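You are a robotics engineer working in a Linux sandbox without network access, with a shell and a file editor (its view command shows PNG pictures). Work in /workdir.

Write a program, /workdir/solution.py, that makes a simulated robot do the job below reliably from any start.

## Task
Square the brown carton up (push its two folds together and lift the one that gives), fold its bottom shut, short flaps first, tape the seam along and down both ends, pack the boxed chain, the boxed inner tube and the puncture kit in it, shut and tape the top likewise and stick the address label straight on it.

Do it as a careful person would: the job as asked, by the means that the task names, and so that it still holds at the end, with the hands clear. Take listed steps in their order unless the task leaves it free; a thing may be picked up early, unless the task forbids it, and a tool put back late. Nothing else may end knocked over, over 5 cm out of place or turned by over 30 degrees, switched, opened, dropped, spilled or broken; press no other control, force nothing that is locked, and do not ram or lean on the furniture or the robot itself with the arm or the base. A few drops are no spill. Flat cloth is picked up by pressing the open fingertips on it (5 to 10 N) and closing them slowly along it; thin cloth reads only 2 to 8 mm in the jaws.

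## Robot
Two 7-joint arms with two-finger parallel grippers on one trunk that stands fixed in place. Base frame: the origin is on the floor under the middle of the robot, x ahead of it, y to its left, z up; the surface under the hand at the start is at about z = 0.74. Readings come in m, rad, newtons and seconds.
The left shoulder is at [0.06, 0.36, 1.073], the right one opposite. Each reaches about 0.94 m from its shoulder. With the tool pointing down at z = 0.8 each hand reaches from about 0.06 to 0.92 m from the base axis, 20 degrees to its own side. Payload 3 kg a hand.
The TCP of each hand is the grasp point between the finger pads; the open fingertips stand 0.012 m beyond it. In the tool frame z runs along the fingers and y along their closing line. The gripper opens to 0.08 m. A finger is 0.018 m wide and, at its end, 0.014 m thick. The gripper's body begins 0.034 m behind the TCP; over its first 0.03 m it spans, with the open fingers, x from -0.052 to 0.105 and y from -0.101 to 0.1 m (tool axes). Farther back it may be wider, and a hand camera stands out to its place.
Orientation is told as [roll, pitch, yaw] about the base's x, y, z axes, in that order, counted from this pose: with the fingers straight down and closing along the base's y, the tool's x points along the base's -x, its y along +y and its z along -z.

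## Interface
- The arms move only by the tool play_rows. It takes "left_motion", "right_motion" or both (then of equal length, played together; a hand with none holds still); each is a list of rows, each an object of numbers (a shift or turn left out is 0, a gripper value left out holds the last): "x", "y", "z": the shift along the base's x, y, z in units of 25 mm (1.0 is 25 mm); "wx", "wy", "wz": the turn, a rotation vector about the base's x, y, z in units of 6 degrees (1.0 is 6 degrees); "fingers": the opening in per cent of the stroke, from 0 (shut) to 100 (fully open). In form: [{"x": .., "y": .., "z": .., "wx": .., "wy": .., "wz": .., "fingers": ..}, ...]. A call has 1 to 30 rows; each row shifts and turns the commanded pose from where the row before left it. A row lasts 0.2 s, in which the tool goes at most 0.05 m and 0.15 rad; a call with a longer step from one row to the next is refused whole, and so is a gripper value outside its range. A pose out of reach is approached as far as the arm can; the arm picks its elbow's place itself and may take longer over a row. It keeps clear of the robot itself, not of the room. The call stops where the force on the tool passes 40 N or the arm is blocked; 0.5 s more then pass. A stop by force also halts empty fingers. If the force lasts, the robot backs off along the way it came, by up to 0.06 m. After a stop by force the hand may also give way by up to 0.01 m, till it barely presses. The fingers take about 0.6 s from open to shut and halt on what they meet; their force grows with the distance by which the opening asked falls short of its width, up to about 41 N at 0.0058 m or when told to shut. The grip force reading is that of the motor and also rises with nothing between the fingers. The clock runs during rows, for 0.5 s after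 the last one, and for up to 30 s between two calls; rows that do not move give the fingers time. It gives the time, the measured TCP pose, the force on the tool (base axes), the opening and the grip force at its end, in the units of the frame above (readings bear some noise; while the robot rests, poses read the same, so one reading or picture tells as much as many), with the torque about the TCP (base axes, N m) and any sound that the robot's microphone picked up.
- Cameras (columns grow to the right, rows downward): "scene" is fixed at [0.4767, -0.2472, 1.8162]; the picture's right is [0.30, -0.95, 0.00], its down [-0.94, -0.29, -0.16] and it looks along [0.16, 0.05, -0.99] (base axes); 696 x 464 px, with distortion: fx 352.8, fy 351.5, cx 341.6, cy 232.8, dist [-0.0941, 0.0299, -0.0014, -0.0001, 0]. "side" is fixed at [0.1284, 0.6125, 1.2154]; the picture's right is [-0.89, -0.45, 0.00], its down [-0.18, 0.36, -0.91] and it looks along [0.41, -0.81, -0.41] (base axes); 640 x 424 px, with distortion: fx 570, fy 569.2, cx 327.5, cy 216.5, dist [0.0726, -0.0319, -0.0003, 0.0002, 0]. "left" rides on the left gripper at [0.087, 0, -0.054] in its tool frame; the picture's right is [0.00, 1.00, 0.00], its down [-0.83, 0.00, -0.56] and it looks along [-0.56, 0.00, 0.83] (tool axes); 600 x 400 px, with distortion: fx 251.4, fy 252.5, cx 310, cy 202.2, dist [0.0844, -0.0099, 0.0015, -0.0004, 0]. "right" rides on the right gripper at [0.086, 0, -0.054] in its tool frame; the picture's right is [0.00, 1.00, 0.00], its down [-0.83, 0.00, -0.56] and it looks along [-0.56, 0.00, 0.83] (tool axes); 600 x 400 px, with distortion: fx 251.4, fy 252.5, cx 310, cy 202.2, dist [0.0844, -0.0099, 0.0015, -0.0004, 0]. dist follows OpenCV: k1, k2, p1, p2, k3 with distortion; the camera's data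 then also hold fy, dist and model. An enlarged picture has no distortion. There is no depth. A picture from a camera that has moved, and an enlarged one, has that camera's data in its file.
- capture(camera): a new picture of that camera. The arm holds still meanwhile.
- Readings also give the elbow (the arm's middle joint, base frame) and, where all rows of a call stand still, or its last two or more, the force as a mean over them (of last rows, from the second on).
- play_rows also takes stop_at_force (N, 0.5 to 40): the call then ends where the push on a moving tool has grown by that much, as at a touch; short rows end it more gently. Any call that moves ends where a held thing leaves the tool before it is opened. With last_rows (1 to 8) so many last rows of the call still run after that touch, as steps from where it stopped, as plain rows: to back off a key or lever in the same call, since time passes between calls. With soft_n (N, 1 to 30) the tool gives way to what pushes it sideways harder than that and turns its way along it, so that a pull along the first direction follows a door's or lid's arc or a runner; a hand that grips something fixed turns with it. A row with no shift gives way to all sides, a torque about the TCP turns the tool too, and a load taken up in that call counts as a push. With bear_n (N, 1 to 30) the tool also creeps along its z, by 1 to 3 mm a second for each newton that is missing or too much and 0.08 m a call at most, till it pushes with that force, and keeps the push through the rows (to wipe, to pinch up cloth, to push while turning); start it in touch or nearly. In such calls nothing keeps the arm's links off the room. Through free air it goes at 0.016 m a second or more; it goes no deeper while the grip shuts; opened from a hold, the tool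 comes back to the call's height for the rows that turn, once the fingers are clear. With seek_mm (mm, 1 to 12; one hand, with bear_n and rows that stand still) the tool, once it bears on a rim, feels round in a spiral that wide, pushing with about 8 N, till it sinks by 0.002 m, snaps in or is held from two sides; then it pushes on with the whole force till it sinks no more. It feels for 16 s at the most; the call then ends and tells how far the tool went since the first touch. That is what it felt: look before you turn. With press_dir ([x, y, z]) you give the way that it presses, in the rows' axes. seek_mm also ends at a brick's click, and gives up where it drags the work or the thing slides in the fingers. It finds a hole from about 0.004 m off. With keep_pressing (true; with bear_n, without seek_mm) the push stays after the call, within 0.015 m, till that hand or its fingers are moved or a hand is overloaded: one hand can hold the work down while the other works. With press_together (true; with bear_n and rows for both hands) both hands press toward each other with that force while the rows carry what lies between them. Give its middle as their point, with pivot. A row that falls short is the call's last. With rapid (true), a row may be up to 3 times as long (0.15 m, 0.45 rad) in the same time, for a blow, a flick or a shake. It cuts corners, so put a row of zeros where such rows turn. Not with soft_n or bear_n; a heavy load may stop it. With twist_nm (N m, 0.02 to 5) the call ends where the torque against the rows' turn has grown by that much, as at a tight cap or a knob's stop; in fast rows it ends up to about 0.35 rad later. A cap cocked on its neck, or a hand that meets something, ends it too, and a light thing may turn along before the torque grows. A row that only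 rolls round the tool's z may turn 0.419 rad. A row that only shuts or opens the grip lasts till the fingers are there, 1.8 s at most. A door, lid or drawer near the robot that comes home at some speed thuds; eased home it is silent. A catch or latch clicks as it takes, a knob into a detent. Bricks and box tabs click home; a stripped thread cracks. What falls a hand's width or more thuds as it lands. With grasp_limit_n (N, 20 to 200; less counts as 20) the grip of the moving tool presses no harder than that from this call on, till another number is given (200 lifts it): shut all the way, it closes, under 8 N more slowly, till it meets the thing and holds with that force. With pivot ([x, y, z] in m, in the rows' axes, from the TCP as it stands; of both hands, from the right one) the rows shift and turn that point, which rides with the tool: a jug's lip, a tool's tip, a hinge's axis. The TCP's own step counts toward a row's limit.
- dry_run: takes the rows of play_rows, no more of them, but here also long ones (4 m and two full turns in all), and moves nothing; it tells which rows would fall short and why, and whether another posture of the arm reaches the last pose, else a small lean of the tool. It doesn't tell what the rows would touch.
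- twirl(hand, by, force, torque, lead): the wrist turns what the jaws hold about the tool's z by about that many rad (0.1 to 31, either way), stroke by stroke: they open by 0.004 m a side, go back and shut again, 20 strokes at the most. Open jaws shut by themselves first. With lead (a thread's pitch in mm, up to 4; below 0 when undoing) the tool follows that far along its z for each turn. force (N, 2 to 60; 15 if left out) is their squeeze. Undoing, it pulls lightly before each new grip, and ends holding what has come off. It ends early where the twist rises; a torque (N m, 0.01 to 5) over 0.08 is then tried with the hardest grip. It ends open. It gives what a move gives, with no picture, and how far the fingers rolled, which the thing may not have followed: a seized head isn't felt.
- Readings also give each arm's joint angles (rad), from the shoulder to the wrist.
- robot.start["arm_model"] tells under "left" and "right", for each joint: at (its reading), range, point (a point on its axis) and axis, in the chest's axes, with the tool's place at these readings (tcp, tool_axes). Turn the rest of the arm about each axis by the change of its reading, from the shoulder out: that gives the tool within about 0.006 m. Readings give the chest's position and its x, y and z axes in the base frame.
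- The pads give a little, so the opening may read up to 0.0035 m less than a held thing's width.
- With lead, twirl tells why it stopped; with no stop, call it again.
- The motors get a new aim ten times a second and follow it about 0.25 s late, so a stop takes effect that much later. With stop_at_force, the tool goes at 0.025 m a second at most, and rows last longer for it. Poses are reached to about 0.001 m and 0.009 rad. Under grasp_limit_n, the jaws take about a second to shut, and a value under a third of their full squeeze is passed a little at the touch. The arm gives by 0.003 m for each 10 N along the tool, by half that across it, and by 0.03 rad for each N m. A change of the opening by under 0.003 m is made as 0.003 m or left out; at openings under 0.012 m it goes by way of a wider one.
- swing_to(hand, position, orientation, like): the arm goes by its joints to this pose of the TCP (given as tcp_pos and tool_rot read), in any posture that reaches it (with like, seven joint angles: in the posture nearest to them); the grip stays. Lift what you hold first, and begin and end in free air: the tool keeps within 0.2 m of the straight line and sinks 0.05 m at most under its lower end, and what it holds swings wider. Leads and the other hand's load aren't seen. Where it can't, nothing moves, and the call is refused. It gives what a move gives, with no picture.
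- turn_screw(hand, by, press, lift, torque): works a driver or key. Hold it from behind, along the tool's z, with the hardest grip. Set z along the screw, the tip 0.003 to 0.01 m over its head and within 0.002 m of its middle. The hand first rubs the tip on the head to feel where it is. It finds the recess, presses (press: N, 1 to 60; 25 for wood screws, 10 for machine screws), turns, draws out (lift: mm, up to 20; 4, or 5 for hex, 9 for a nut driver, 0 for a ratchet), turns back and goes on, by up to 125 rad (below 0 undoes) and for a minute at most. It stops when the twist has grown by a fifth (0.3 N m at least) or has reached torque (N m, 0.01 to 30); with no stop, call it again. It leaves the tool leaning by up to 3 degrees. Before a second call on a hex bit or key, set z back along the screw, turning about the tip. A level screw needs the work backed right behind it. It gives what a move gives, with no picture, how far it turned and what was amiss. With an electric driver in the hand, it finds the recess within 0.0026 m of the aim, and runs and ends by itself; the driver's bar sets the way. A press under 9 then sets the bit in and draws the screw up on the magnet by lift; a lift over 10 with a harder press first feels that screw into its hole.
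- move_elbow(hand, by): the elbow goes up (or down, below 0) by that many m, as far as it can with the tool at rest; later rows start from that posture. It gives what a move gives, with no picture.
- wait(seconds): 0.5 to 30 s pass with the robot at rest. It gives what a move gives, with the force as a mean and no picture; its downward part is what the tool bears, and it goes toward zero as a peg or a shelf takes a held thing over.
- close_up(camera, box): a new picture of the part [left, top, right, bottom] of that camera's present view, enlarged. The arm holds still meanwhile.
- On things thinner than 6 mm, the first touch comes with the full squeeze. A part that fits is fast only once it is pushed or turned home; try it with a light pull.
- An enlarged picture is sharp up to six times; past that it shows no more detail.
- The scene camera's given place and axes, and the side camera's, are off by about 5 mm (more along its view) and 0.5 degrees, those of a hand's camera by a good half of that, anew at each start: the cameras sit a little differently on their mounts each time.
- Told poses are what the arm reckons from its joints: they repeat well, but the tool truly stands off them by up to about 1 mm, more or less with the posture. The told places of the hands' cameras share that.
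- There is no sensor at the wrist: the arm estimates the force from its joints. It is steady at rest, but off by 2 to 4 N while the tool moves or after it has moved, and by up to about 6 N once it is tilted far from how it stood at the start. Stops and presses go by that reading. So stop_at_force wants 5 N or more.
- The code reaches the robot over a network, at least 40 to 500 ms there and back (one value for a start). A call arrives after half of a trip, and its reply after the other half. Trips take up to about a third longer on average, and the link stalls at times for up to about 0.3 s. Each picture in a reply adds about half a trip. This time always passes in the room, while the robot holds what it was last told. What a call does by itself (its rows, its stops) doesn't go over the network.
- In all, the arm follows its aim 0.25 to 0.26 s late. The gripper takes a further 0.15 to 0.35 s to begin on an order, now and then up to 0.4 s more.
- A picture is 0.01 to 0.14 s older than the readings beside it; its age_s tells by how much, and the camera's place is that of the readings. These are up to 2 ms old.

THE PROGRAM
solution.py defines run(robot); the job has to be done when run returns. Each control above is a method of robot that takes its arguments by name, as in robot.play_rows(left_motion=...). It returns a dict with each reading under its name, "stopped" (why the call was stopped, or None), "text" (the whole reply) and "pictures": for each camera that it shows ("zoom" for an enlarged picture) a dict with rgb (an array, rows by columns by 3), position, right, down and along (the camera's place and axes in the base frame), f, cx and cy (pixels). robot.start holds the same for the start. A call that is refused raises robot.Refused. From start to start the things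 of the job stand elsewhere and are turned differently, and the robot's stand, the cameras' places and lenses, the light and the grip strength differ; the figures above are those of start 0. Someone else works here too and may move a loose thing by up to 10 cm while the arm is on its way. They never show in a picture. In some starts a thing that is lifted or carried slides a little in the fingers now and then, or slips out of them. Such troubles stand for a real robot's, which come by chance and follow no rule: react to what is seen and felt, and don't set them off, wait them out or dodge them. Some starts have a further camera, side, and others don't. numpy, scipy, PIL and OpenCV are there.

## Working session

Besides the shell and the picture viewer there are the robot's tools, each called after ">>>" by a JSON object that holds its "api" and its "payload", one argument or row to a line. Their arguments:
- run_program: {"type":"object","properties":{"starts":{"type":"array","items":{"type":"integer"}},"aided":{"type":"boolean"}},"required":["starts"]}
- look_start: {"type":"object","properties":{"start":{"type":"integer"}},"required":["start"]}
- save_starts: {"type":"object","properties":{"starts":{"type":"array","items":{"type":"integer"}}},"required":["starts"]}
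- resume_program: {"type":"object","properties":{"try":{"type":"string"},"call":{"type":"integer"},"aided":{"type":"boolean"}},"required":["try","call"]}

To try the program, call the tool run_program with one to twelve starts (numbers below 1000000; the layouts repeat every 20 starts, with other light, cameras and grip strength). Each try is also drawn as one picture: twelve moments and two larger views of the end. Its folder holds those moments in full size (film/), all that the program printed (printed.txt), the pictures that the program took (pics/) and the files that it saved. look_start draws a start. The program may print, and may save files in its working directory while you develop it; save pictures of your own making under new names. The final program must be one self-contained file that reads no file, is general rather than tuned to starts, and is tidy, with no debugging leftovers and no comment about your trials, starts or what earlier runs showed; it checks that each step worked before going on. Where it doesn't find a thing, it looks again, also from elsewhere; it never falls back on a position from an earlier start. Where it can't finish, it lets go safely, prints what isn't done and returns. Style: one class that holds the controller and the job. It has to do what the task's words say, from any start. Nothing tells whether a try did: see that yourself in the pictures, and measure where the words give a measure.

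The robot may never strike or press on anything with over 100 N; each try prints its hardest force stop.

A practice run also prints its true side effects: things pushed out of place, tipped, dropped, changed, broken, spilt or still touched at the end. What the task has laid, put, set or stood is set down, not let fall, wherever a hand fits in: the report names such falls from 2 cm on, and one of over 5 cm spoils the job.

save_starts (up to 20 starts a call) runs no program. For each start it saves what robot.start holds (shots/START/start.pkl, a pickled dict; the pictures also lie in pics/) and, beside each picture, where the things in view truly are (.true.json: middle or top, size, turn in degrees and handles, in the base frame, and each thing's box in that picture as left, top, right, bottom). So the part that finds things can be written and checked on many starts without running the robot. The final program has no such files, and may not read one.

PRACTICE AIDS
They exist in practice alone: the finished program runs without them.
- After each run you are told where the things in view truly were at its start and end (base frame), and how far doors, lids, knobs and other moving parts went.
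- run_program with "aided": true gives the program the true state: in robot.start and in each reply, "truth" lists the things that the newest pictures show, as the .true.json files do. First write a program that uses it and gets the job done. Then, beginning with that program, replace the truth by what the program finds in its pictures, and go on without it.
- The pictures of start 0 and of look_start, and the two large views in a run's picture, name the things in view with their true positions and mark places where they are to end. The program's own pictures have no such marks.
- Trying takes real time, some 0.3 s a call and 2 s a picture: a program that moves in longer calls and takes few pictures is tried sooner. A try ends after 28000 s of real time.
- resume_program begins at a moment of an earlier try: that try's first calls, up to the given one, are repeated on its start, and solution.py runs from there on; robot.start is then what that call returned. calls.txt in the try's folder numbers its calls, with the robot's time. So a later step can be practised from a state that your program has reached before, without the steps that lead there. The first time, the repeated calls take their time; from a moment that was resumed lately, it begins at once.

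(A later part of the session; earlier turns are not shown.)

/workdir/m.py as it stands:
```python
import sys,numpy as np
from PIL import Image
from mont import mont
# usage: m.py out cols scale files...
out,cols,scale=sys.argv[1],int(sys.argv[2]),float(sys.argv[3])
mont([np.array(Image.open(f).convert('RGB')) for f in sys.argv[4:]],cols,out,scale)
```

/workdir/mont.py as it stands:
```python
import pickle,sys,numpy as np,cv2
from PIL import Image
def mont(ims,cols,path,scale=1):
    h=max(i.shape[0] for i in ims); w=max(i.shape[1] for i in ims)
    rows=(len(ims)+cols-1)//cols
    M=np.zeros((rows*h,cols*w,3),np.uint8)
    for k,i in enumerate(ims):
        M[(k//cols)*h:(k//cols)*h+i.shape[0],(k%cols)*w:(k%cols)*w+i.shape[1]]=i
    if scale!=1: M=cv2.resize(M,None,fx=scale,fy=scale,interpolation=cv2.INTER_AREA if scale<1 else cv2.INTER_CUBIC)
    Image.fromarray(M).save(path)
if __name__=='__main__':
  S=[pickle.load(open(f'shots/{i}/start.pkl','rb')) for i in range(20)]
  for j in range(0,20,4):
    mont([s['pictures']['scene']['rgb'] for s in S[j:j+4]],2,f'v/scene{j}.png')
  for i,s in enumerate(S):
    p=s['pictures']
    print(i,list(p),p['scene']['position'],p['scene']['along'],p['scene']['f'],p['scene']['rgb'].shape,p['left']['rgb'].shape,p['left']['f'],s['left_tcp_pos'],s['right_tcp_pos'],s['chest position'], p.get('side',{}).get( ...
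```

```bash
cd /workdir && sed -n 112,160p runs/086_start313/calls.txt | cut -c1-170 | tr '\n' ';'; ls runs/086_start313/pics | grep png | tr '\n' ' '; sed -n 480,679p src/e_job.py
```

```text
112 280.0 s play_rows;113 284.9 s play_rows;114 286.7 s play_rows;115 293.3 s play_rows;116 296.6 s play_rows;117 299.9 s play_rows;118 303.4 s play_rows;119 304.6 s play_rows;120 306.7 s play_rows;121 309.1 s play_rows;122 312.0 s play_rows;123 316.5 s play_rows;124 318.7 s play_rows;125 319.9 s play_rows;126 321.6 s play_rows;127 323.3 s play_rows;128 324.5 s play_rows;129 331.2 s play_rows;130 332.1 s play_rows;131 334.2 s swing_to;132 335.3 s play_rows;133 335.4 s capture;134 335.7 s capture;135 339.3 s play_rows;136 340.4 s play_rows;137 340.6 s capture;138 340.8 s capture;139 347.6 s play_rows;140 348.4 s play_rows;141 349.9 s play_rows;142 350.1 s capture;143 356.5 s play_rows;144 358.4 s play_rows;145 359.4 s play_rows;146 360.9 s play_rows;147 367.1 s play_rows;148 368.5 s play_rows;149 369.9 s play_rows;150 373.3 s play_rows;151 374.4 s play_rows;152 374.6 s capture;153 374.9 s capture;154 386.3 s play_rows;155 387.1 s play_rows;156 390.1 s swing_to;157 391.1 s play_rows;158 391.3 s capture;159 391.5 s capture;160 403.1 s play_rows;000_left.png 000_right.png 000_scene.png 000_side.png 003_left.png 004_right.png 008_left.png 009_right.png 013_left.png 014_right.png 017_left.png 018_right.png 022_left.png 023_right.png 032_left.png 033_right.png 037_left.png 038_right.png 052_left.png 053_right.png 068_left.png 069_right.png 079_left.png 080_right.png 093_left.png 094_right.png 105_left.png 106_right.png 114_right.png 117_right.png 126_right.png 131_right.png 159_left.png 160_right.png 163_left.png 164_right.png 169_right.png 180_left.png 181_right.png 187_left.png 188_right.png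 200_left.png 201_right.png 204_left.png 205_right.png 219_left.png 220_right.png 228_left.png 229_right.png 248_left.png 249_right.png 256_left.png 257_right.png 267_left.png 268_right.png                  for s, view in zip((-1, 1), views[-2:])]
        return np.concatenate([np.max([self.band_contrast(view, seam) for view in views], axis=0), *tails])

    def turn_onto_end(self, attempt):
        if self.stance == "inverted":
            self.make_room(self.turning_job())
        self.tumble(turning_over()[0], "on end")

    def turn_upright(self, attempt):
        self.tumble(turning_over()[1], "upright", 0.03)

    def closing_jobs(self):
        """The work after packing; folding the first long flap may push the carton aside."""
        return self.shutting_job(), self.taping_job("upright"), self.labelling_job(), self.labelling_job(-0.015)

    def packing_jobs(self):
        return (*(self.packing_ways(name) for name in GOODS if name in self.things), *self.closing_jobs())

    def splay(self, attempt):
        """Bend the long top flaps outward, so that a hand fits into the carton."""
        self.make_room(self.splaying_job(), *self.packing_jobs())
        out, back = splaying()
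        self.travel(out[0], self.place)
        self.move(out[1:], self.place)
        self.pause(9)
        self.move(back, self.place)
        self.angles[2:4] = -79
        self.find_carton(2, 3)
        if max(self.angles[2:4]) > -66:
            raise Failure("the long flaps did not stay out")

    def is_packed(self, name):
        """Whether a thing left the hand at the carton and is to be seen in it, on its floor or on another thing."""
        def within(points, margin):
            inner = vec(LENGTH - BOARD, WIDTH - BOARD, 1) / 2 + margin
            return distance(points, [placed(self.place, (np.zeros(3), EYE, inner))]).max() < 0

        if not within(origin(self.things[name]), 0.12):
            return False
        views = self.find_carton()
        walls = [placed(self.place, box) for box in carton_boxes(self.stance, self.angles)]
        for reach, floor, x in itertools.product((0.025, 0.06), (0.006, 0.05), (0, -0.06)):
            thing = shape(goods_boxes(name, floor), colour=SHAPES[name].colour)
            place, quality = self.fit(views, thing, shifted(self.place, x, 0, 90), reach, 600 * reach, walls)
            if quality > PACKED_FIT[name] and within(spread(place[None], thing.points), 0.008):
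                return True
        return False

    def pack(self, name, attempt):
        if not (attempt and self.is_packed(name)):
            if attempt:
                self.search(name)
            self.put_in(name)
            if not self.is_packed(name):
                raise Failure(f"the {name} is not in the carton")
        del self.things[name]

    def put_in(self, name):
        for _ in range(4):
            hand, yaw = self.make_room(*self.packing_jobs())
            grasp, goal = grasping(name, hand, yaw), lowering(name, hand)
            self.travel(key_at(self.things[name], raised(grasp, 0.15)) | parked(other(hand)))
            if self.take(name, grasp, GOODS[name][1], 25):
                break
        else:
            raise Failure(f"the {name} does not stay in its place")
        self.travel(raised(goal, 0.08), self.place, speed=0.035)
        self.move([raised(goal, 0.025)], self.place, 0.015)
        self.move([goal], self.place, 0.005, stop_at_force=9)
        self.grip([hand], GOODS[name][1] + 0.009)
        self.unload(hand)
        self.step({hand: Z * 0.04}, speed=0.01)
        if name == CHAIN:
            self.clear_middle(hand)

    def clear_middle(self, hand):
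        """Open the fingers in the middle of the carton, which clears it for the other things."""
        key = {hand: (vec(0.002, 0, 0.033), lowering(TUBE, hand)[hand][1], 0)}
        self.travel(raised(key, 0.03), self.place)
        self.gently([key], self.place)
        for opening in (0.03, 0.045, 0.062, 0.045):
            self.grip([hand], opening)

    def lay_label(self):
        """Peel the label off the feeder and lay it on the carton."""
        top, peel = HINGE["upright"] + BOARD / 2, peeling()
        self.make_room(self.labelling_job())
        target = origin(self.things[LABEL_NAME]) + Z * LABEL_HEIGHT
        self.travel({"right": lookout(target, 200, 0.08, 0.22)} | parked("left"), ceiling=0.13, slack=0.1)
        self.locate(LABEL_NAME, "right")
        self.swing("right", placed(self.things[LABEL_NAME], raised(peel[0], 0.16)["right"]), WITH_LABEL)
        self.move(peel[:1], self.things[LABEL_NAME], 0.025)
        self.move(peel[1:], self.things[LABEL_NAME], 0.006)
        self.grip(["right"], 0)
        if self.gap("right") > 0.003:
            raise Failure("the fingers did not shut on the label")
        self.move([{"right": (peel[-1]["right"][0] + shift, peel[-1]["right"][1], None)}
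                   for shift in (Z * 0.02, vec(0.01, 0, 0.06), vec(0.01, 0, 0.13))], self.things[LABEL_NAME], 0.008)
        lay = laying(top)
        self.move(lay[:1], self.place, 0.025)
        self.move(lay[1:], self.place, 0.005)
        self.grip(["right"], 0.012)
        position, axes, _ = lay[-1]["right"]
        self.move([{"right": (position + shift, axes, None)} for shift in ((-0.015, 0, 0.001), (-0.04, 0, 0.003))],
                  self.place, 0.005)
        self.step({"right": Z * 0.17}, speed=0.03)
        self.swing("right", placed(self.place, (vec(0, -0.1, 0.28), down(60))), BESIDE)

    def find_label(self):
        """The label's place on the carton, or None."""
        views = self.find_carton()
        thing = shape(label_boxes(HINGE["upright"] + BOARD / 2), colour=SHAPES[LABEL_NAME].colour)
        label, quality = self.fit(views, thing, shifted(self.place, -0.007, -0.036), 0.04, 15)
        return label if quality > 0.3 else None

    def stick_label(self, attempt):
        top, label = HINGE["upright"] + BOARD / 2, self.find_label() if attempt else None
        if label is None:
            self.lay_label()
            label = self.find_label()
        if label is None:
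            raise Failure("the label does not lie on the carton")
        dabs = [{"right": (vec(x, 0, top + z), down(wrap(label[2], 105, 180) - label[2]), 0.03)}
                for x in (0.04, 0, -0.04) for z in (0.022, 0.0095, 0.0095, 0.022)]
        self.travel(key_at(label, dabs[0]) | parked("left"), ceiling=0.13)
        self.move(dabs[1:], label, 0.006)
        label = self.find_label()
        if label is None or abs(wrap(label[2] - self.place[2], 0, 180)) > 8:
            raise Failure("the label is not straight on the carton")
        self.travel(parked("left") | parked("right"))

    def let_go(self):
        """Put down what the hands hold and take them clear of the work."""
        anyhow = functools.partial(contextlib.suppress, Failure, self.robot.Refused)
        self.aim = {hand: self.pose(hand) for hand in SIDE}
        for hand in SIDE:
            if self.gap(hand) < 0.01:
                self.unload(hand)
            for _ in range(3):
                if hand in self.load:
                    with anyhow():
                        self.put_down(hand, self.things[self.load[hand][0]])
            if hand in self.load:
                with anyhow():
                    self.step({hand: Z * (TABLE - self.pose(hand)[0][2])}, slack=0.1, stop_at_force=6)
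            if hand in self.load or self.gap(hand) < 0.03:
                self.unload(hand)
                self.grip([hand], min(STROKE, self.gap(hand) + 0.025))
        for _ in range(3):
            with anyhow():
                self.step({hand: self.pose(hand)[1] @ vec(0.01, 0, -0.015) + Z * 0.01 for hand in SIDE}, slack=0.1)
                return self.travel(parked("left") | parked("right"), ceiling=CEILING["inverted"], slack=0.1)

    def steps(self):
        return [("find the things", self.survey),
                ("square the carton up", self.square_up),
                ("stand it on its top", self.stand_up),
                ("fold the short bottom flaps", self.fold_short_flaps),
                ("fold the long bottom flaps", self.fold_long_bottom_flaps),
                ("tape the bottom", self.tape),
                ("put the tape gun aside", self.return_gun),
                ("turn it onto its end", self.turn_onto_end),
                ("turn it upright", self.turn_upright),
                ("open the top", self.splay),
                *((f"pack the {name}", functools.partial(self.pack, name)) for name in GOODS),
                ("fold the short top flaps", self.fold_short_flaps),
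                ("fold the long top flaps", self.fold_long_top_flaps),
                ("tape the top", self.tape),
                ("put the tape gun back", self.return_gun),
                ("stick the label on", self.stick_label)]

    def perform(self, step):
        """Do a step; after a failure, take the hands clear, look again and try anew, twice with more effort."""
        for attempt in range(ATTEMPTS):
            try:
                return step(min(attempt, 2))
            except (Failure, self.robot.Refused):
                self.let_go()
                if attempt == ATTEMPTS - 1:
                    raise
                if self.stance in HINGE and not self.former and min(self.angles[2:4]) < 90:
                    self.find_carton(0, 1, 2, 3)
                elif self.stance != FLAT:
                    self.find_carton()

    def run(self):
        steps = self.steps()
        for number, (what, step) in enumerate(steps):
            try:
                self.perform(step)
            except (Failure, self.robot.Refused) as trouble:
                if step != self.return_gun:
                    print(f"Stopped, since {trouble}. Not done: " + "; ".join(rest for rest, _ in steps[number:]) + ".")
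                    return
                print(f"Not done, since {trouble}: {what}.")
        print("The carton is packed, taped and labelled.")


def run(robot):
    CartonPacker(robot).run()
```

```bash
cd /workdir && cat src/d_plan.py; cat src/b_arm.py
```

```text
    # -------------------------------------------------------- choosing where to work

    def kinematics(self, hand, joints):
        """TCP positions, tool axes and Jacobians for many postures."""
        model = self.arms[hand]
        turn, shift = np.tile(self.chest[1], (len(joints), 1, 1)), np.tile(self.chest[0], (len(joints), 1))
        axes, points = [], []
        for axis, point, angle in zip(model["axis"], model["point"], (joints - model["at"]).T):
            axes.append(turn @ axis)
            points.append(turn @ point + shift)
            turn = turn @ rot(unit(vec(*axis)), np.degrees(angle))
            shift = points[-1] - turn @ point
        tcp, axes = turn @ model["tcp"] + shift, np.stack(axes, 1)
        jacobian = np.concatenate([np.cross(axes, tcp[:, None] - np.stack(points, 1)), axes], 2)
        return tcp, turn @ np.transpose(model["tool_axes"]), jacobian.transpose(0, 2, 1)

    def joint_margin(self, path, posture, places):
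        """For each place, how far the joints keep from their limits along a path; below 0 if out of reach."""
        margin = np.ones(len(places))
        for hand in SIDE:
            low, high = np.transpose(self.arms[hand]["range"])
            low[3] = 0.55                              # a straighter elbow adds no reach
            low[5] += 0.15                             # the arm does not swing its elbow to spare this joint
            joints = np.tile(posture, (len(places), 1))
            for number, (position, axes, _) in enumerate(key[hand] for key in path if hand in key):
                position, axes = spread(places, position[None])[:, 0], rot(Z, places[:, 2]) @ axes
                for left_to_go in range(9 if number else 22, -1, -1):
                    tcp, tool, jacobian = self.kinematics(hand, joints)
                    error = np.c_[position - tcp, Rotation.from_matrix(axes @ tool.transpose(0, 2, 1)).as_rotvec()]
                    ease = (np.exp((low - joints) / 0.3) - np.exp((joints - high) / 0.3)) * 0.15 * (left_to_go > 3)
                    wanted = error[..., None] - jacobian @ ease[..., None]
                    step = ease + (jacobian.transpose(0, 2, 1) @ np.linalg.solve(
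                        jacobian @ jacobian.transpose(0, 2, 1) + 1e-4 * np.eye(6), wanted))[..., 0]
                    joints = np.clip(joints + step / np.maximum(1, abs(step).max(1, keepdims=True) / 0.4), low, high)
                miss = np.linalg.norm(error * vec(1, 1, 1, 0.2, 0.2, 0.2), axis=1)
                spare = np.minimum(joints - low, high - joints).min(1)
                margin = np.minimum(margin, np.where(miss > 0.002, -10 * miss, spare))
        return margin

    def arm_gap(self, wrists, places):
        """For each place, how far either wrist keeps from the other arm, as seen from above."""
        gaps, ends = [], [spread(places, points)[..., :2] for points in wrists.transpose(1, 0, 2)]
        for hand, own, foreign in zip(SIDE, ends, ends[::-1]):
            shoulder = (self.chest[0] + self.chest[1] @ self.arms[hand]["point"][1])[:2]
            arm, way = own - shoulder, foreign - shoulder
            part = np.clip((way * arm).sum(-1) / (arm * arm).sum(-1), 0, 1)
            gaps.append(np.linalg.norm(way - part[..., None] * arm, axis=-1).min(1, initial=1))
        return np.min(gaps, axis=0)

    def obstacles(self, without=()):
        return self.clutter + [placed(place, box) for name, place in self.things.items() if name not in without
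                               for box in SOLIDS[name]]

    def rate(self, job, places):
        """How well each place suits a piece of work: 1 is ample and 0 is the limit."""
        if isinstance(job, dict):
            return np.max([self.rate(way, places) for way in job.values()], axis=0)

        def room(points, boxes):
            return lambda some: distance(spread(some, points), boxes).min(1) / 0.02

        feet, obstacles = job.carton[job.carton[:, 2] < 0.005], self.obstacles()
        tests = [lambda some: (spread(some, feet)[..., 0].min(1) - self.edge + job.overhang) / 0.02,
                 lambda some: (self.arm_gap(job.wrists, some) - 0.14) / 0.04,
                 room(job.low[::9], obstacles), room(job.carton[::15], job.visitors),
                 room(job.low, obstacles), room(job.carton, job.visitors)]
        tests += [lambda some, part=part: self.joint_margin(*part, some) / 0.2 for part in job.parts]
        rating = np.ones(len(places))
        for test in tests:
            hopeful = np.flatnonzero(rating >= min(0, rating.max() - 0.3))
            for part in np.array_split(hopeful, 1 + len(hopeful) // 300):
                rating[part] = np.minimum(rating[part], test(places[part]))
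        return rating

    def best_place(self, jobs):
        """A place that suits the next piece of work, and as many of the following ones as can be."""
        places = lattice((0.56, -0.12, -4), (0.11, 0.21, 20), (0.01, 0.014, 5))
        rating = self.rate(jobs[0], places)
        places, rating = (a[rating >= min(0.4, rating.max())] for a in (places, rating))
        for job in jobs[1:]:
            further = np.minimum(rating, self.rate(job, places))
            if further.max() < 0.4:
                break
            places, rating = places[further >= 0.4], further[further >= 0.4]
        crowd = apart(places[:, None], places) < 0.025
        return places[np.argmax(rating + 0.01 * (crowd @ rating) - 0.008 * abs(places[:, 2] + 4))]

    @staticmethod
    def standing_ways(aside=0.0, *parts):
        """The hands may turn the lying carton over different parts of their swing."""
        return {swing: work(flat_boxes() if parts else carton_boxes("lying"), *parts,
                            ([{hand: (p + Y * aside, *rest) for hand, (p, *rest) in key.items()}
                              for path in standing_up(swing) for key in path][::2], BESIDE), overhang=0.06)
                for swing in (29, 21)}

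    def squaring_ways(self):
        _, bend, ease = squaring()
        return self.standing_ways(-0.025, ([at_folds(0.193, -0.193)] + bend[::3] + ease[::3] + ease[-2:], BESIDE))

    def taping_job(self, stance):
        paths = taping(stance)
        gun = paths.far_end[:2] + paths.rise[-1:] + paths.second_half[::6] + paths.descent + paths.away[:1]
        return work(carton_boxes(stance, (90, 90, 45, 45, 0)), (gun, WITH_GUN),
                    ([{"left": holding(0, 0.06, HINGE[stance], flank(1, 40))}], BESIDE),
                    errand=self.gun_errand())

    def gun_errand(self):
        return [key_at(self.things[GUN], {"right": (GUN_GRIP, down(0), None)})]

    @staticmethod
    def turning_job():
        return work(carton_boxes("inverted"),
                    *(([key for path in flip for key in path][::2], BESIDE) for flip in turning_over()))

    @staticmethod
    def splaying_job():
        return work(carton_boxes("upright"), (splaying()[0][::3], BESIDE))

    def packing_ways(self, name):
        """For each hand that can pick a thing up: how it does so, and what that asks of the carton's place."""
        ways, place = {}, self.things[name]
        for hand, side in SIDE.items():
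            margins = {yaw: self.joint_margin([raised(grasping(name, hand, yaw), z) for z in (0.2, 0)],
                                              ABOVE[:6] + (-math.radians(abs(yaw)),), place[None])[0]
                       for yaw in (0, -180 * side)}
            yaw = max(margins, key=lambda y: margins[y] + 0.2 * (y == 0))
            if margins[yaw] > 0.05:
                fetch = [key_at(place, raised(grasping(name, hand, yaw), z)) for z in (0, 0.04, 0.08, 0.12)]
                ways[hand, yaw] = work(carton_boxes("upright", (0, 0, -79, -79, 0)),
                                       ([raised(lowering(name, hand), z) for z in (0.2, 0)], BESIDE), errand=fetch)
        if not ways:
            raise Failure(f"the {name} is out of reach")
        return ways

    @staticmethod
    def shutting_job():
        return work(carton_boxes("upright"),
                    ([short_fold("upright", 0, 0.1, 0.012), short_fold("upright", 135, 0.036)], BESIDE),
                    (scooping("left")[:6] + scooping("right")[:6], BESIDE))

    def labelling_job(self, aside=0.0):
        boxes = [(centre + Y * aside, *rest) for centre, *rest in carton_boxes("upright", (90, 90, 90, 90, 0))]
        return work(boxes, (laying(HINGE["upright"])[::3], WITH_LABEL),
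                    errand=[key_at(self.things[LABEL_NAME], key) for key in peeling()])

class CartonPacker:
    """The robot's controller and the job."""

    def __init__(self, robot):
        self.robot, self.now = robot, dict(robot.start)
        self.arms = robot.start["arm_model"]
        self.chest = vec(*robot.start["chest position"]), np.transpose(robot.start["chest axes"])
        self.aim = {hand: self.pose(hand) for hand in SIDE}       # the poses that the rows shift
        self.mount = {hand: np.zeros(6) for hand in SIDE}         # errors of the cameras' told places
        self.load = {}                                            # hand -> (thing held, hand's pose on it)
        self.things, self.clutter, self.edge, self.gun_home = {}, [], 0.0, None
        self.place, self.stance, self.angles = None, FLAT, np.zeros(5)
        self.former = None                                        # the carton before a change that may not have worked
        self.cuts = 0                                             # how often the tape was heard to part

    # ---------------------------------------------------------------------- arms

    def call(self, control, **arguments):
        reply = getattr(self.robot, control)(**arguments)
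        self.now.update(reply)
        self.cuts += len(re.findall(r"\bsnap\b", reply.get("text", "")))
        for hand in re.findall(r"(left|right) hand\): the held thing left", reply.get("stopped") or ""):
            self.unload(hand)
        return reply

    def unload(self, hand):
        """Note that what a hand held now lies somewhere under it."""
        if hand in self.load:
            name, (position, hold) = self.load.pop(hand)
            turn = self.pose(hand)[1] @ hold.T
            self.things[name] = vec(*(self.pose(hand)[0] - turn @ position)[:2], bearing_of(turn @ X))

    def pose(self, hand):
        return (vec(*self.now[hand + "_tcp_pos"]),
                Rotation.from_euler("xyz", self.now[hand + "_tool_rot"]).as_matrix() @ down(0))

    def gap(self, hand):
        return self.now[hand + "_finger_gap"]

    def force(self, hand):
        return vec(*self.now[hand + "_force"])

    def plan_rows(self, path, speed, turn):
        """Cut a path into rows: (the number of its key, the row for each hand, the poses after it)."""
        rows, aim, hands = [], dict(self.aim), {hand for key in path for hand in key}
        for number, key in enumerate(path):
            steps = {hand: np.zeros(6) for hand in hands}
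            for hand, (position, axes, _) in key.items():
                steps[hand] = np.r_[position - aim[hand][0], Rotation.from_matrix(axes @ aim[hand][1].T).as_rotvec()]
            length = max(max(np.linalg.norm(s[:3]) / speed, np.linalg.norm(s[3:]) / turn) for s in steps.values())
            count, row = max(1, math.ceil(length - 0.02)), {}
            for hand, step in steps.items():
                row[hand] = dict(zip(("x", "y", "z", "wx", "wy", "wz"), (step / count / ROW_UNITS).tolist()))
                if hand in key and key[hand][2] is not None:
                    row[hand]["fingers"] = min(100.0, 100 * float(key[hand][2]) / STROKE)
            for _ in range(count):
                aim = aim | {hand: (aim[hand][0] + step[:3] / count,
                                    Rotation.from_rotvec(step[3:] / count).as_matrix() @ aim[hand][1])
                             for hand, step in steps.items()}
                rows.append((number, row, aim))
        return rows

    def move(self, path, place=None, speed=0.012, turn=0.1, slack=0.006, **options):
        """Play a path, with at most that speed and turn in a row; tells whether a touch ended it.

        Where a hand falls short by no more than slack, the path goes on from there.
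        """
        path = [key if place is None else key_at(place, key) for key in path]
        rows, again = self.plan_rows(path, speed, turn), False
        while rows:
            some, rows = rows[:30], rows[30:]
            motions = {hand + "_motion": [row[hand] for _, row, _ in some] for hand in some[0][1]}
            reply = self.call("play_rows", **motions, **options)
            short = {hand: (int(row), float(by)) for hand, row, by in
                     re.findall(r"(left|right) hand out of reach.*row (\d+):.*short by ([\d.]+) m", reply["text"])}
            number, row, self.aim = some[max((row for row, _ in short.values()), default=len(some)) - 1]
            astray = row if reply["stopped"] or "bear_n" in options else short
            self.aim = self.aim | {hand: self.pose(hand) for hand in astray}
            if reply["stopped"]:
                if "as much as was asked" in reply["stopped"]:
                    return True
                raise Failure(reply["stopped"])
            if any(by > slack for _, by in short.values()):
                raise Failure("a pose is out of reach")
            if short:
                again = number > 0 or not again
                path = path[number + (not again):]
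                rows = self.plan_rows(path, speed, turn)
        return False

    def gently(self, path, place=None, limit=9, **options):
        """Play a path on which the hands should meet no more than a small force."""
        if self.move(path, place, stop_at_force=limit, **options):
            raise Failure("a hand met something in its way")

    def step(self, shifts, **options):
        """Shift hands along the base's axes."""
        key = {hand: (self.aim[hand][0] + shift, self.aim[hand][1], None) for hand, shift in shifts.items()}
        return self.move([key], **options)

    def grip(self, hands, opening, limit=200):
        self.call("play_rows", grasp_limit_n=limit,
                  **{hand + "_motion": [{"fingers": 100 * float(opening) / STROKE}] * 3 for hand in hands})

    def pause(self, seconds):
        self.call("wait", seconds=seconds)

    def swing(self, hand, pose, posture):
        """Take an arm by its joints to a pose, in about that posture."""
        self.call("swing_to", hand=hand, position=pose[0].tolist(), like=list(posture),
                  orientation=Rotation.from_matrix(pose[1] @ down(0).T).as_euler("xyz").tolist())
        self.aim[hand] = self.pose(hand)

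    def lift_elbow(self, hand):
        """Raise an elbow that has sunk aside; the tool stays at rest."""
        for _ in range(4):
            if self.now[hand + "_joint angles"][2] > 0.9:
                self.call("move_elbow", hand=hand, by=0.03)

    def reach_below(self, hand, axes):
        """How far a hand and its load reach below the TCP."""
        boxes = hand_boxes((np.zeros(3), axes), STROKE)
        if hand in self.load:
            name, (position, hold) = self.load[hand]
            boxes += [(axes @ hold.T @ (c - position), axes @ hold.T @ a, half) for c, a, half in SOLIDS[name]]
        return max(abs(a[2]) @ half - c[2] for c, a, half in boxes)

    def travel(self, key, place=None, ceiling=None, speed=0.045, slack=0.008):
        """Bring hands to poses through the free air over the work, turning each the way its wrist can."""
        def coordinates(hand, position, axes):
            tilt = Rotation.align_vectors([axes[:, 2]], [-Z])[0]
            yaw = bearing_of(tilt.inv().apply(axes[:, 1])) - 90
            return np.r_[position, tilt.as_rotvec(), wrap(yaw, -45 * SIDE[hand])]

        key = key if place is None else key_at(place, key)
        floor = TABLE + (ceiling or CEILING[self.stance])
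        self.aim.update({hand: self.pose(hand) for hand in key})
        ends = {hand: (coordinates(hand, *self.aim[hand]), coordinates(hand, *goal[:2])) for hand, goal in key.items()}
        pieces = max(math.ceil(np.linalg.norm((b - a) * vec(0, 0, 0, 2, 2, 2, 0.025)) + 0.01) for a, b in ends.values())
        path = [{} for _ in range(pieces + 1)]
        for hand, (a, b) in ends.items():
            for number, between in enumerate(np.linspace(a, b, pieces + 1)):
                axes = Rotation.from_rotvec(between[3:6]).as_matrix() @ down(between[6])
                height = max(between[2], floor + self.reach_below(hand, axes))
                path[number][hand] = vec(*between[:2], height), axes, key[hand][2] if number else None
        self.move(path, speed=speed, turn=0.14, slack=0.1)
        for hand in key:
            joints = self.now[hand + "_joint angles"]
            if abs(joints[4]) > 2.3 and joints[5] < 0:
                self.untwist(hand, path[-1][hand], floor, (0, 0.3, 0.2, joints[3], 0, 0.8, -0.8))
            elif abs(joints[2]) > 1.15 and hand not in self.load:
                self.untwist(hand, path[-1][hand], floor, (0, 0.3, 0.2, joints[3], 0, *joints[5:]))
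        self.move([path[-1], key], speed=speed, turn=0.14, slack=slack)

    def untwist(self, hand, goal, floor, posture):
        """Bring an arm whose wrist has turned over or whose elbow has drifted aside back into a handy posture."""
        floor += 0.15 if hand in self.load else 0.05
        start, goal = ((vec(*position[:2], max(position[2], floor + self.reach_below(hand, axes))), axes, None)
                       for position, axes in (self.pose(hand), goal[:2]))
        self.move([{hand: start}], speed=0.04, slack=0.1)
        with contextlib.suppress(self.robot.Refused):
            self.swing(hand, goal, posture)
```

```bash
cd /workdir && python3 m.py v/a.png 3 0.7 runs/086_start313/pics/{159_left,160_right,163_left,164_right,169_right,180_left,181_right,187_left,188_right}.png; cat src/a_paths.py | sed -n 1,132p
```

```text
# A key maps hands to (TCP position, tool axes, opening); a path is a list of keys.

def both(make):
    return {hand: make(side) for hand, side in SIDE.items()}


def raised(key, height):
    return {hand: (position + Z * height, *rest) for hand, (position, *rest) in key.items()}


def lookout(target, bearing, radius=0.25, height=0.28):
    """A hand pose whose camera looks at a point, which it sees clear of the fingers."""
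    axes = down(bearing - 180) @ rot(Y, 26 - math.degrees(math.atan2(radius, height)))
    return target + rot(Z, bearing) @ vec(radius, 0, height) - axes @ CAMERA, axes, STROKE


def parked(hand):
    return {hand: (vec(0.38, {"left": 0.38, "right": -0.6}[hand], 1.08), down(-60 * SIDE[hand]), STROKE)}


def other(hand):
    return "right" if hand == "left" else "left"


def dragging(half):
    """Fingertips on the walls of the flat carton."""
    return both(lambda s: (*tip(vec(0, s * half, 0.012), flank(s, 8)), 0.048))


def at_folds(left, right):
    """The fingertips' inner edges at the height of the flat carton's two hinges."""
    spots = {1: vec(0, left, FOLD_HEIGHT), -1: vec(0, right, FOLD_HEIGHT + 0.005)}
    return both(lambda s: (*tip(spots[s], flank(s, 6 + 2 * s), -0.009), 0.048))


def squaring(fold=FOLDS / 2, span=FOLDS, effort=1.0):
    """Paths that start the fold that gives, bend the carton well past square and ease it back."""
    def key(angle, roll, shift):
        squeeze = np.interp(angle, (2, 4, 6, 8, 10, 15, 25, 50), (*vec(10, 15, 17, 17, 14) * effort, 6, 3, 0)) / 1000
        left = vec(0, fold - shift, FOLD_HEIGHT + 0.22 * sin(roll))
        diagonal = rot(X, roll) @ vec(0, -0.22 - 0.15 * cos(angle), 0.15 * sin(angle))
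        right = left + diagonal + unit(diagonal) * (span - FOLDS - squeeze)
        return {"left": (*tip(left, flank(1, max(8, angle - roll - 45)), -0.009), 0.048),
                "right": (*tip(right, flank(-1, min(4 + angle / 5, 8)), -0.009), 0.048)}

    start = [key(a, 0, max(0, a - 10) / 3000) for a in (2, 4, 6, 8, 10, 15, 25)]
    bend = [key(a, np.interp(a, (25, 50, 90, 135), (0, 5, 22, 47)), np.interp(a, (25, 135), (0.005, 0.11)))
            for a in range(30, 136, 5)]
    ease = [key(a, np.interp(a, (90, 135), (9, 47)), np.interp(a, (90, 135), (0.09, 0.11))) for a in range(130, 89, -5)]
    away = {"left": vec(0, 0.015, 0.02), "right": vec(0, -0.04, 0)}
    return start, bend, ease + [{hand: (p + away[hand], *rest) for hand, (p, *rest) in ease[-1].items()}]


def clamping(centre, half, lean, swing):
    """The fingertips of both hands on the two sides of a thing."""
    return both(lambda s: (*tip(centre + s * half * Y, flank(s, lean, swing), -0.009), 0.056))


def tumbling(size, grip, lean, swing, by, shift=0.0):
    """Paths that come up to a box, squeeze it, turn it a quarter about y, set it down and let go."""
    def key(angle, lift, spare):
        centre = vec(shift * angle / by, 0, (size[2] * cos(angle) + size[0] * abs(sin(angle))) / 2 + lift)
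        return clamping(centre + rot(Y, angle) @ grip, size[1] / 2 + spare, lean, swing - angle)

    return ([key(0, 0.02, 0.022), key(0, 0, 0.015)], [key(0, 0, -0.004)],
            [key(a, 0.012, -0.004) for a in np.linspace(0, by, 10)], [key(by, 0, -0.004)], [key(by, 0, 0.022)])


def standing_up(swing, skew=0.0):
    """The lying carton goes onto its top flaps."""
    size = 2 * FLAP + WALL - 0.002, LENGTH + BOARD, WIDTH + BOARD
    return tumbling(size, vec(0, 0.035 * sin(skew), 0.035), 45, swing, 90)


def turning_over():
    """The carton goes from its top flaps onto one end, and from there onto its bottom."""
    length, width, height = LENGTH + BOARD, WIDTH + BOARD, HINGE["inverted"] + BOARD / 2
    return (tumbling((length, width, height), vec(0, 0, 0.0375), 41, -62, -90),
            tumbling((height, width, length), vec(-0.0095, 0, 0), 41, -65, -90, 0.03))


def short_fold(stance, angle, radius, spare=0.0, across=False):
    """One finger of each upright hand on a short flap: the left at -x, the right at +x.

    Unless the carton lies across the robot, each hand keeps to its own side, to let the other arm pass.
    """
    def pose(s):
        along, normal = vec(s * sin(angle), 0, cos(angle)), vec(-s * cos(angle), 0, sin(angle))
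        hinge = vec(-s * LENGTH / 2, 0 if across else s * 0.028, HINGE[stance] - BOARD)
        point = hinge + along * radius + normal * (0.002 + spare)
        lean, finger = rot(Y, -s * 6), np.interp(angle, (90, 105), (0.054, 0.04))
        return (*tip(point - lean @ X * s * finger, lean @ down(90 if across else -90 * s)), STROKE)

    return both(pose)


def long_fold(stance, angle, radius=0.055, spare=0.0, outward=False):
    """The fingertips of each hand on the outside of a long flap, or on its inside to bend it outward."""
    def pose(s):
        lean = np.interp(-angle, (0, 40, 90), (22, 15, 8)) if outward else np.interp(angle, (-40, 0), (40, 32))
        axes, hinge = flank(s, lean), vec(0, s * WIDTH / 2, HINGE[stance])
        along, normal = vec(0, -s * sin(angle), cos(angle)), vec(0, s * cos(angle), sin(angle)) * (-1 if outward else 1)
        if angle <= -lean and not outward:
            return hinge + along * 0.075 + normal * 0.002 + axes @ vec(0.009 + spare, 0, 0.003), axes, STROKE
        thickness = 0.009 * (abs(normal @ axes[:, 0]) + abs(normal @ axes[:, 2]))
        return hinge + along * radius + normal * (0.002 + thickness + spare) - axes[:, 2] * 0.003, axes, STROKE

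    return both(pose)


def splaying():
    """Paths that bend the long top flaps far outward, and leave them again."""
    arc = ((0, 0.06), (10, 0.06), (20, 0.06), (35, 0.055), (50, 0.055), (65, 0.055), (80, 0.05), (95, 0.05),
           (110, 0.05), (125, 0.05), (135, 0.05))
    return ([long_fold("upright", 0, r, 0.008, True) for r in (0.11, 0.06)]
            + [long_fold("upright", -a, r, 0, True) for a, r in arc],
            [long_fold("upright", -a, 0.05, 0.005, True) for a in (120, 105, 90, 75, 60)])


def scooping(hand):
    """A hand gets under a splayed long flap and brings it up and over; the left one may push the carton aside."""
    position, axes, opening = long_fold("upright", -85, spare={"left": 0.008, "right": 0.024}[hand])[hand]
    return ([{hand: (position - axes[:, 2] * back + Z * up, axes, opening)}
             for back, up in ((0.05, 0.06), (0.05, 0), (0, 0))]
            + [{hand: long_fold("upright", a)[hand]} for a in (-80, -65, -50, -40, -25, -10, 0, 15, 30, 45, 60)])


def holding(x, y, height, axes, opening=STROKE):
    """The outer edges of the fingertips at a point."""
    return (*tip(vec(x, y, height), axes, 0.009), opening)
```

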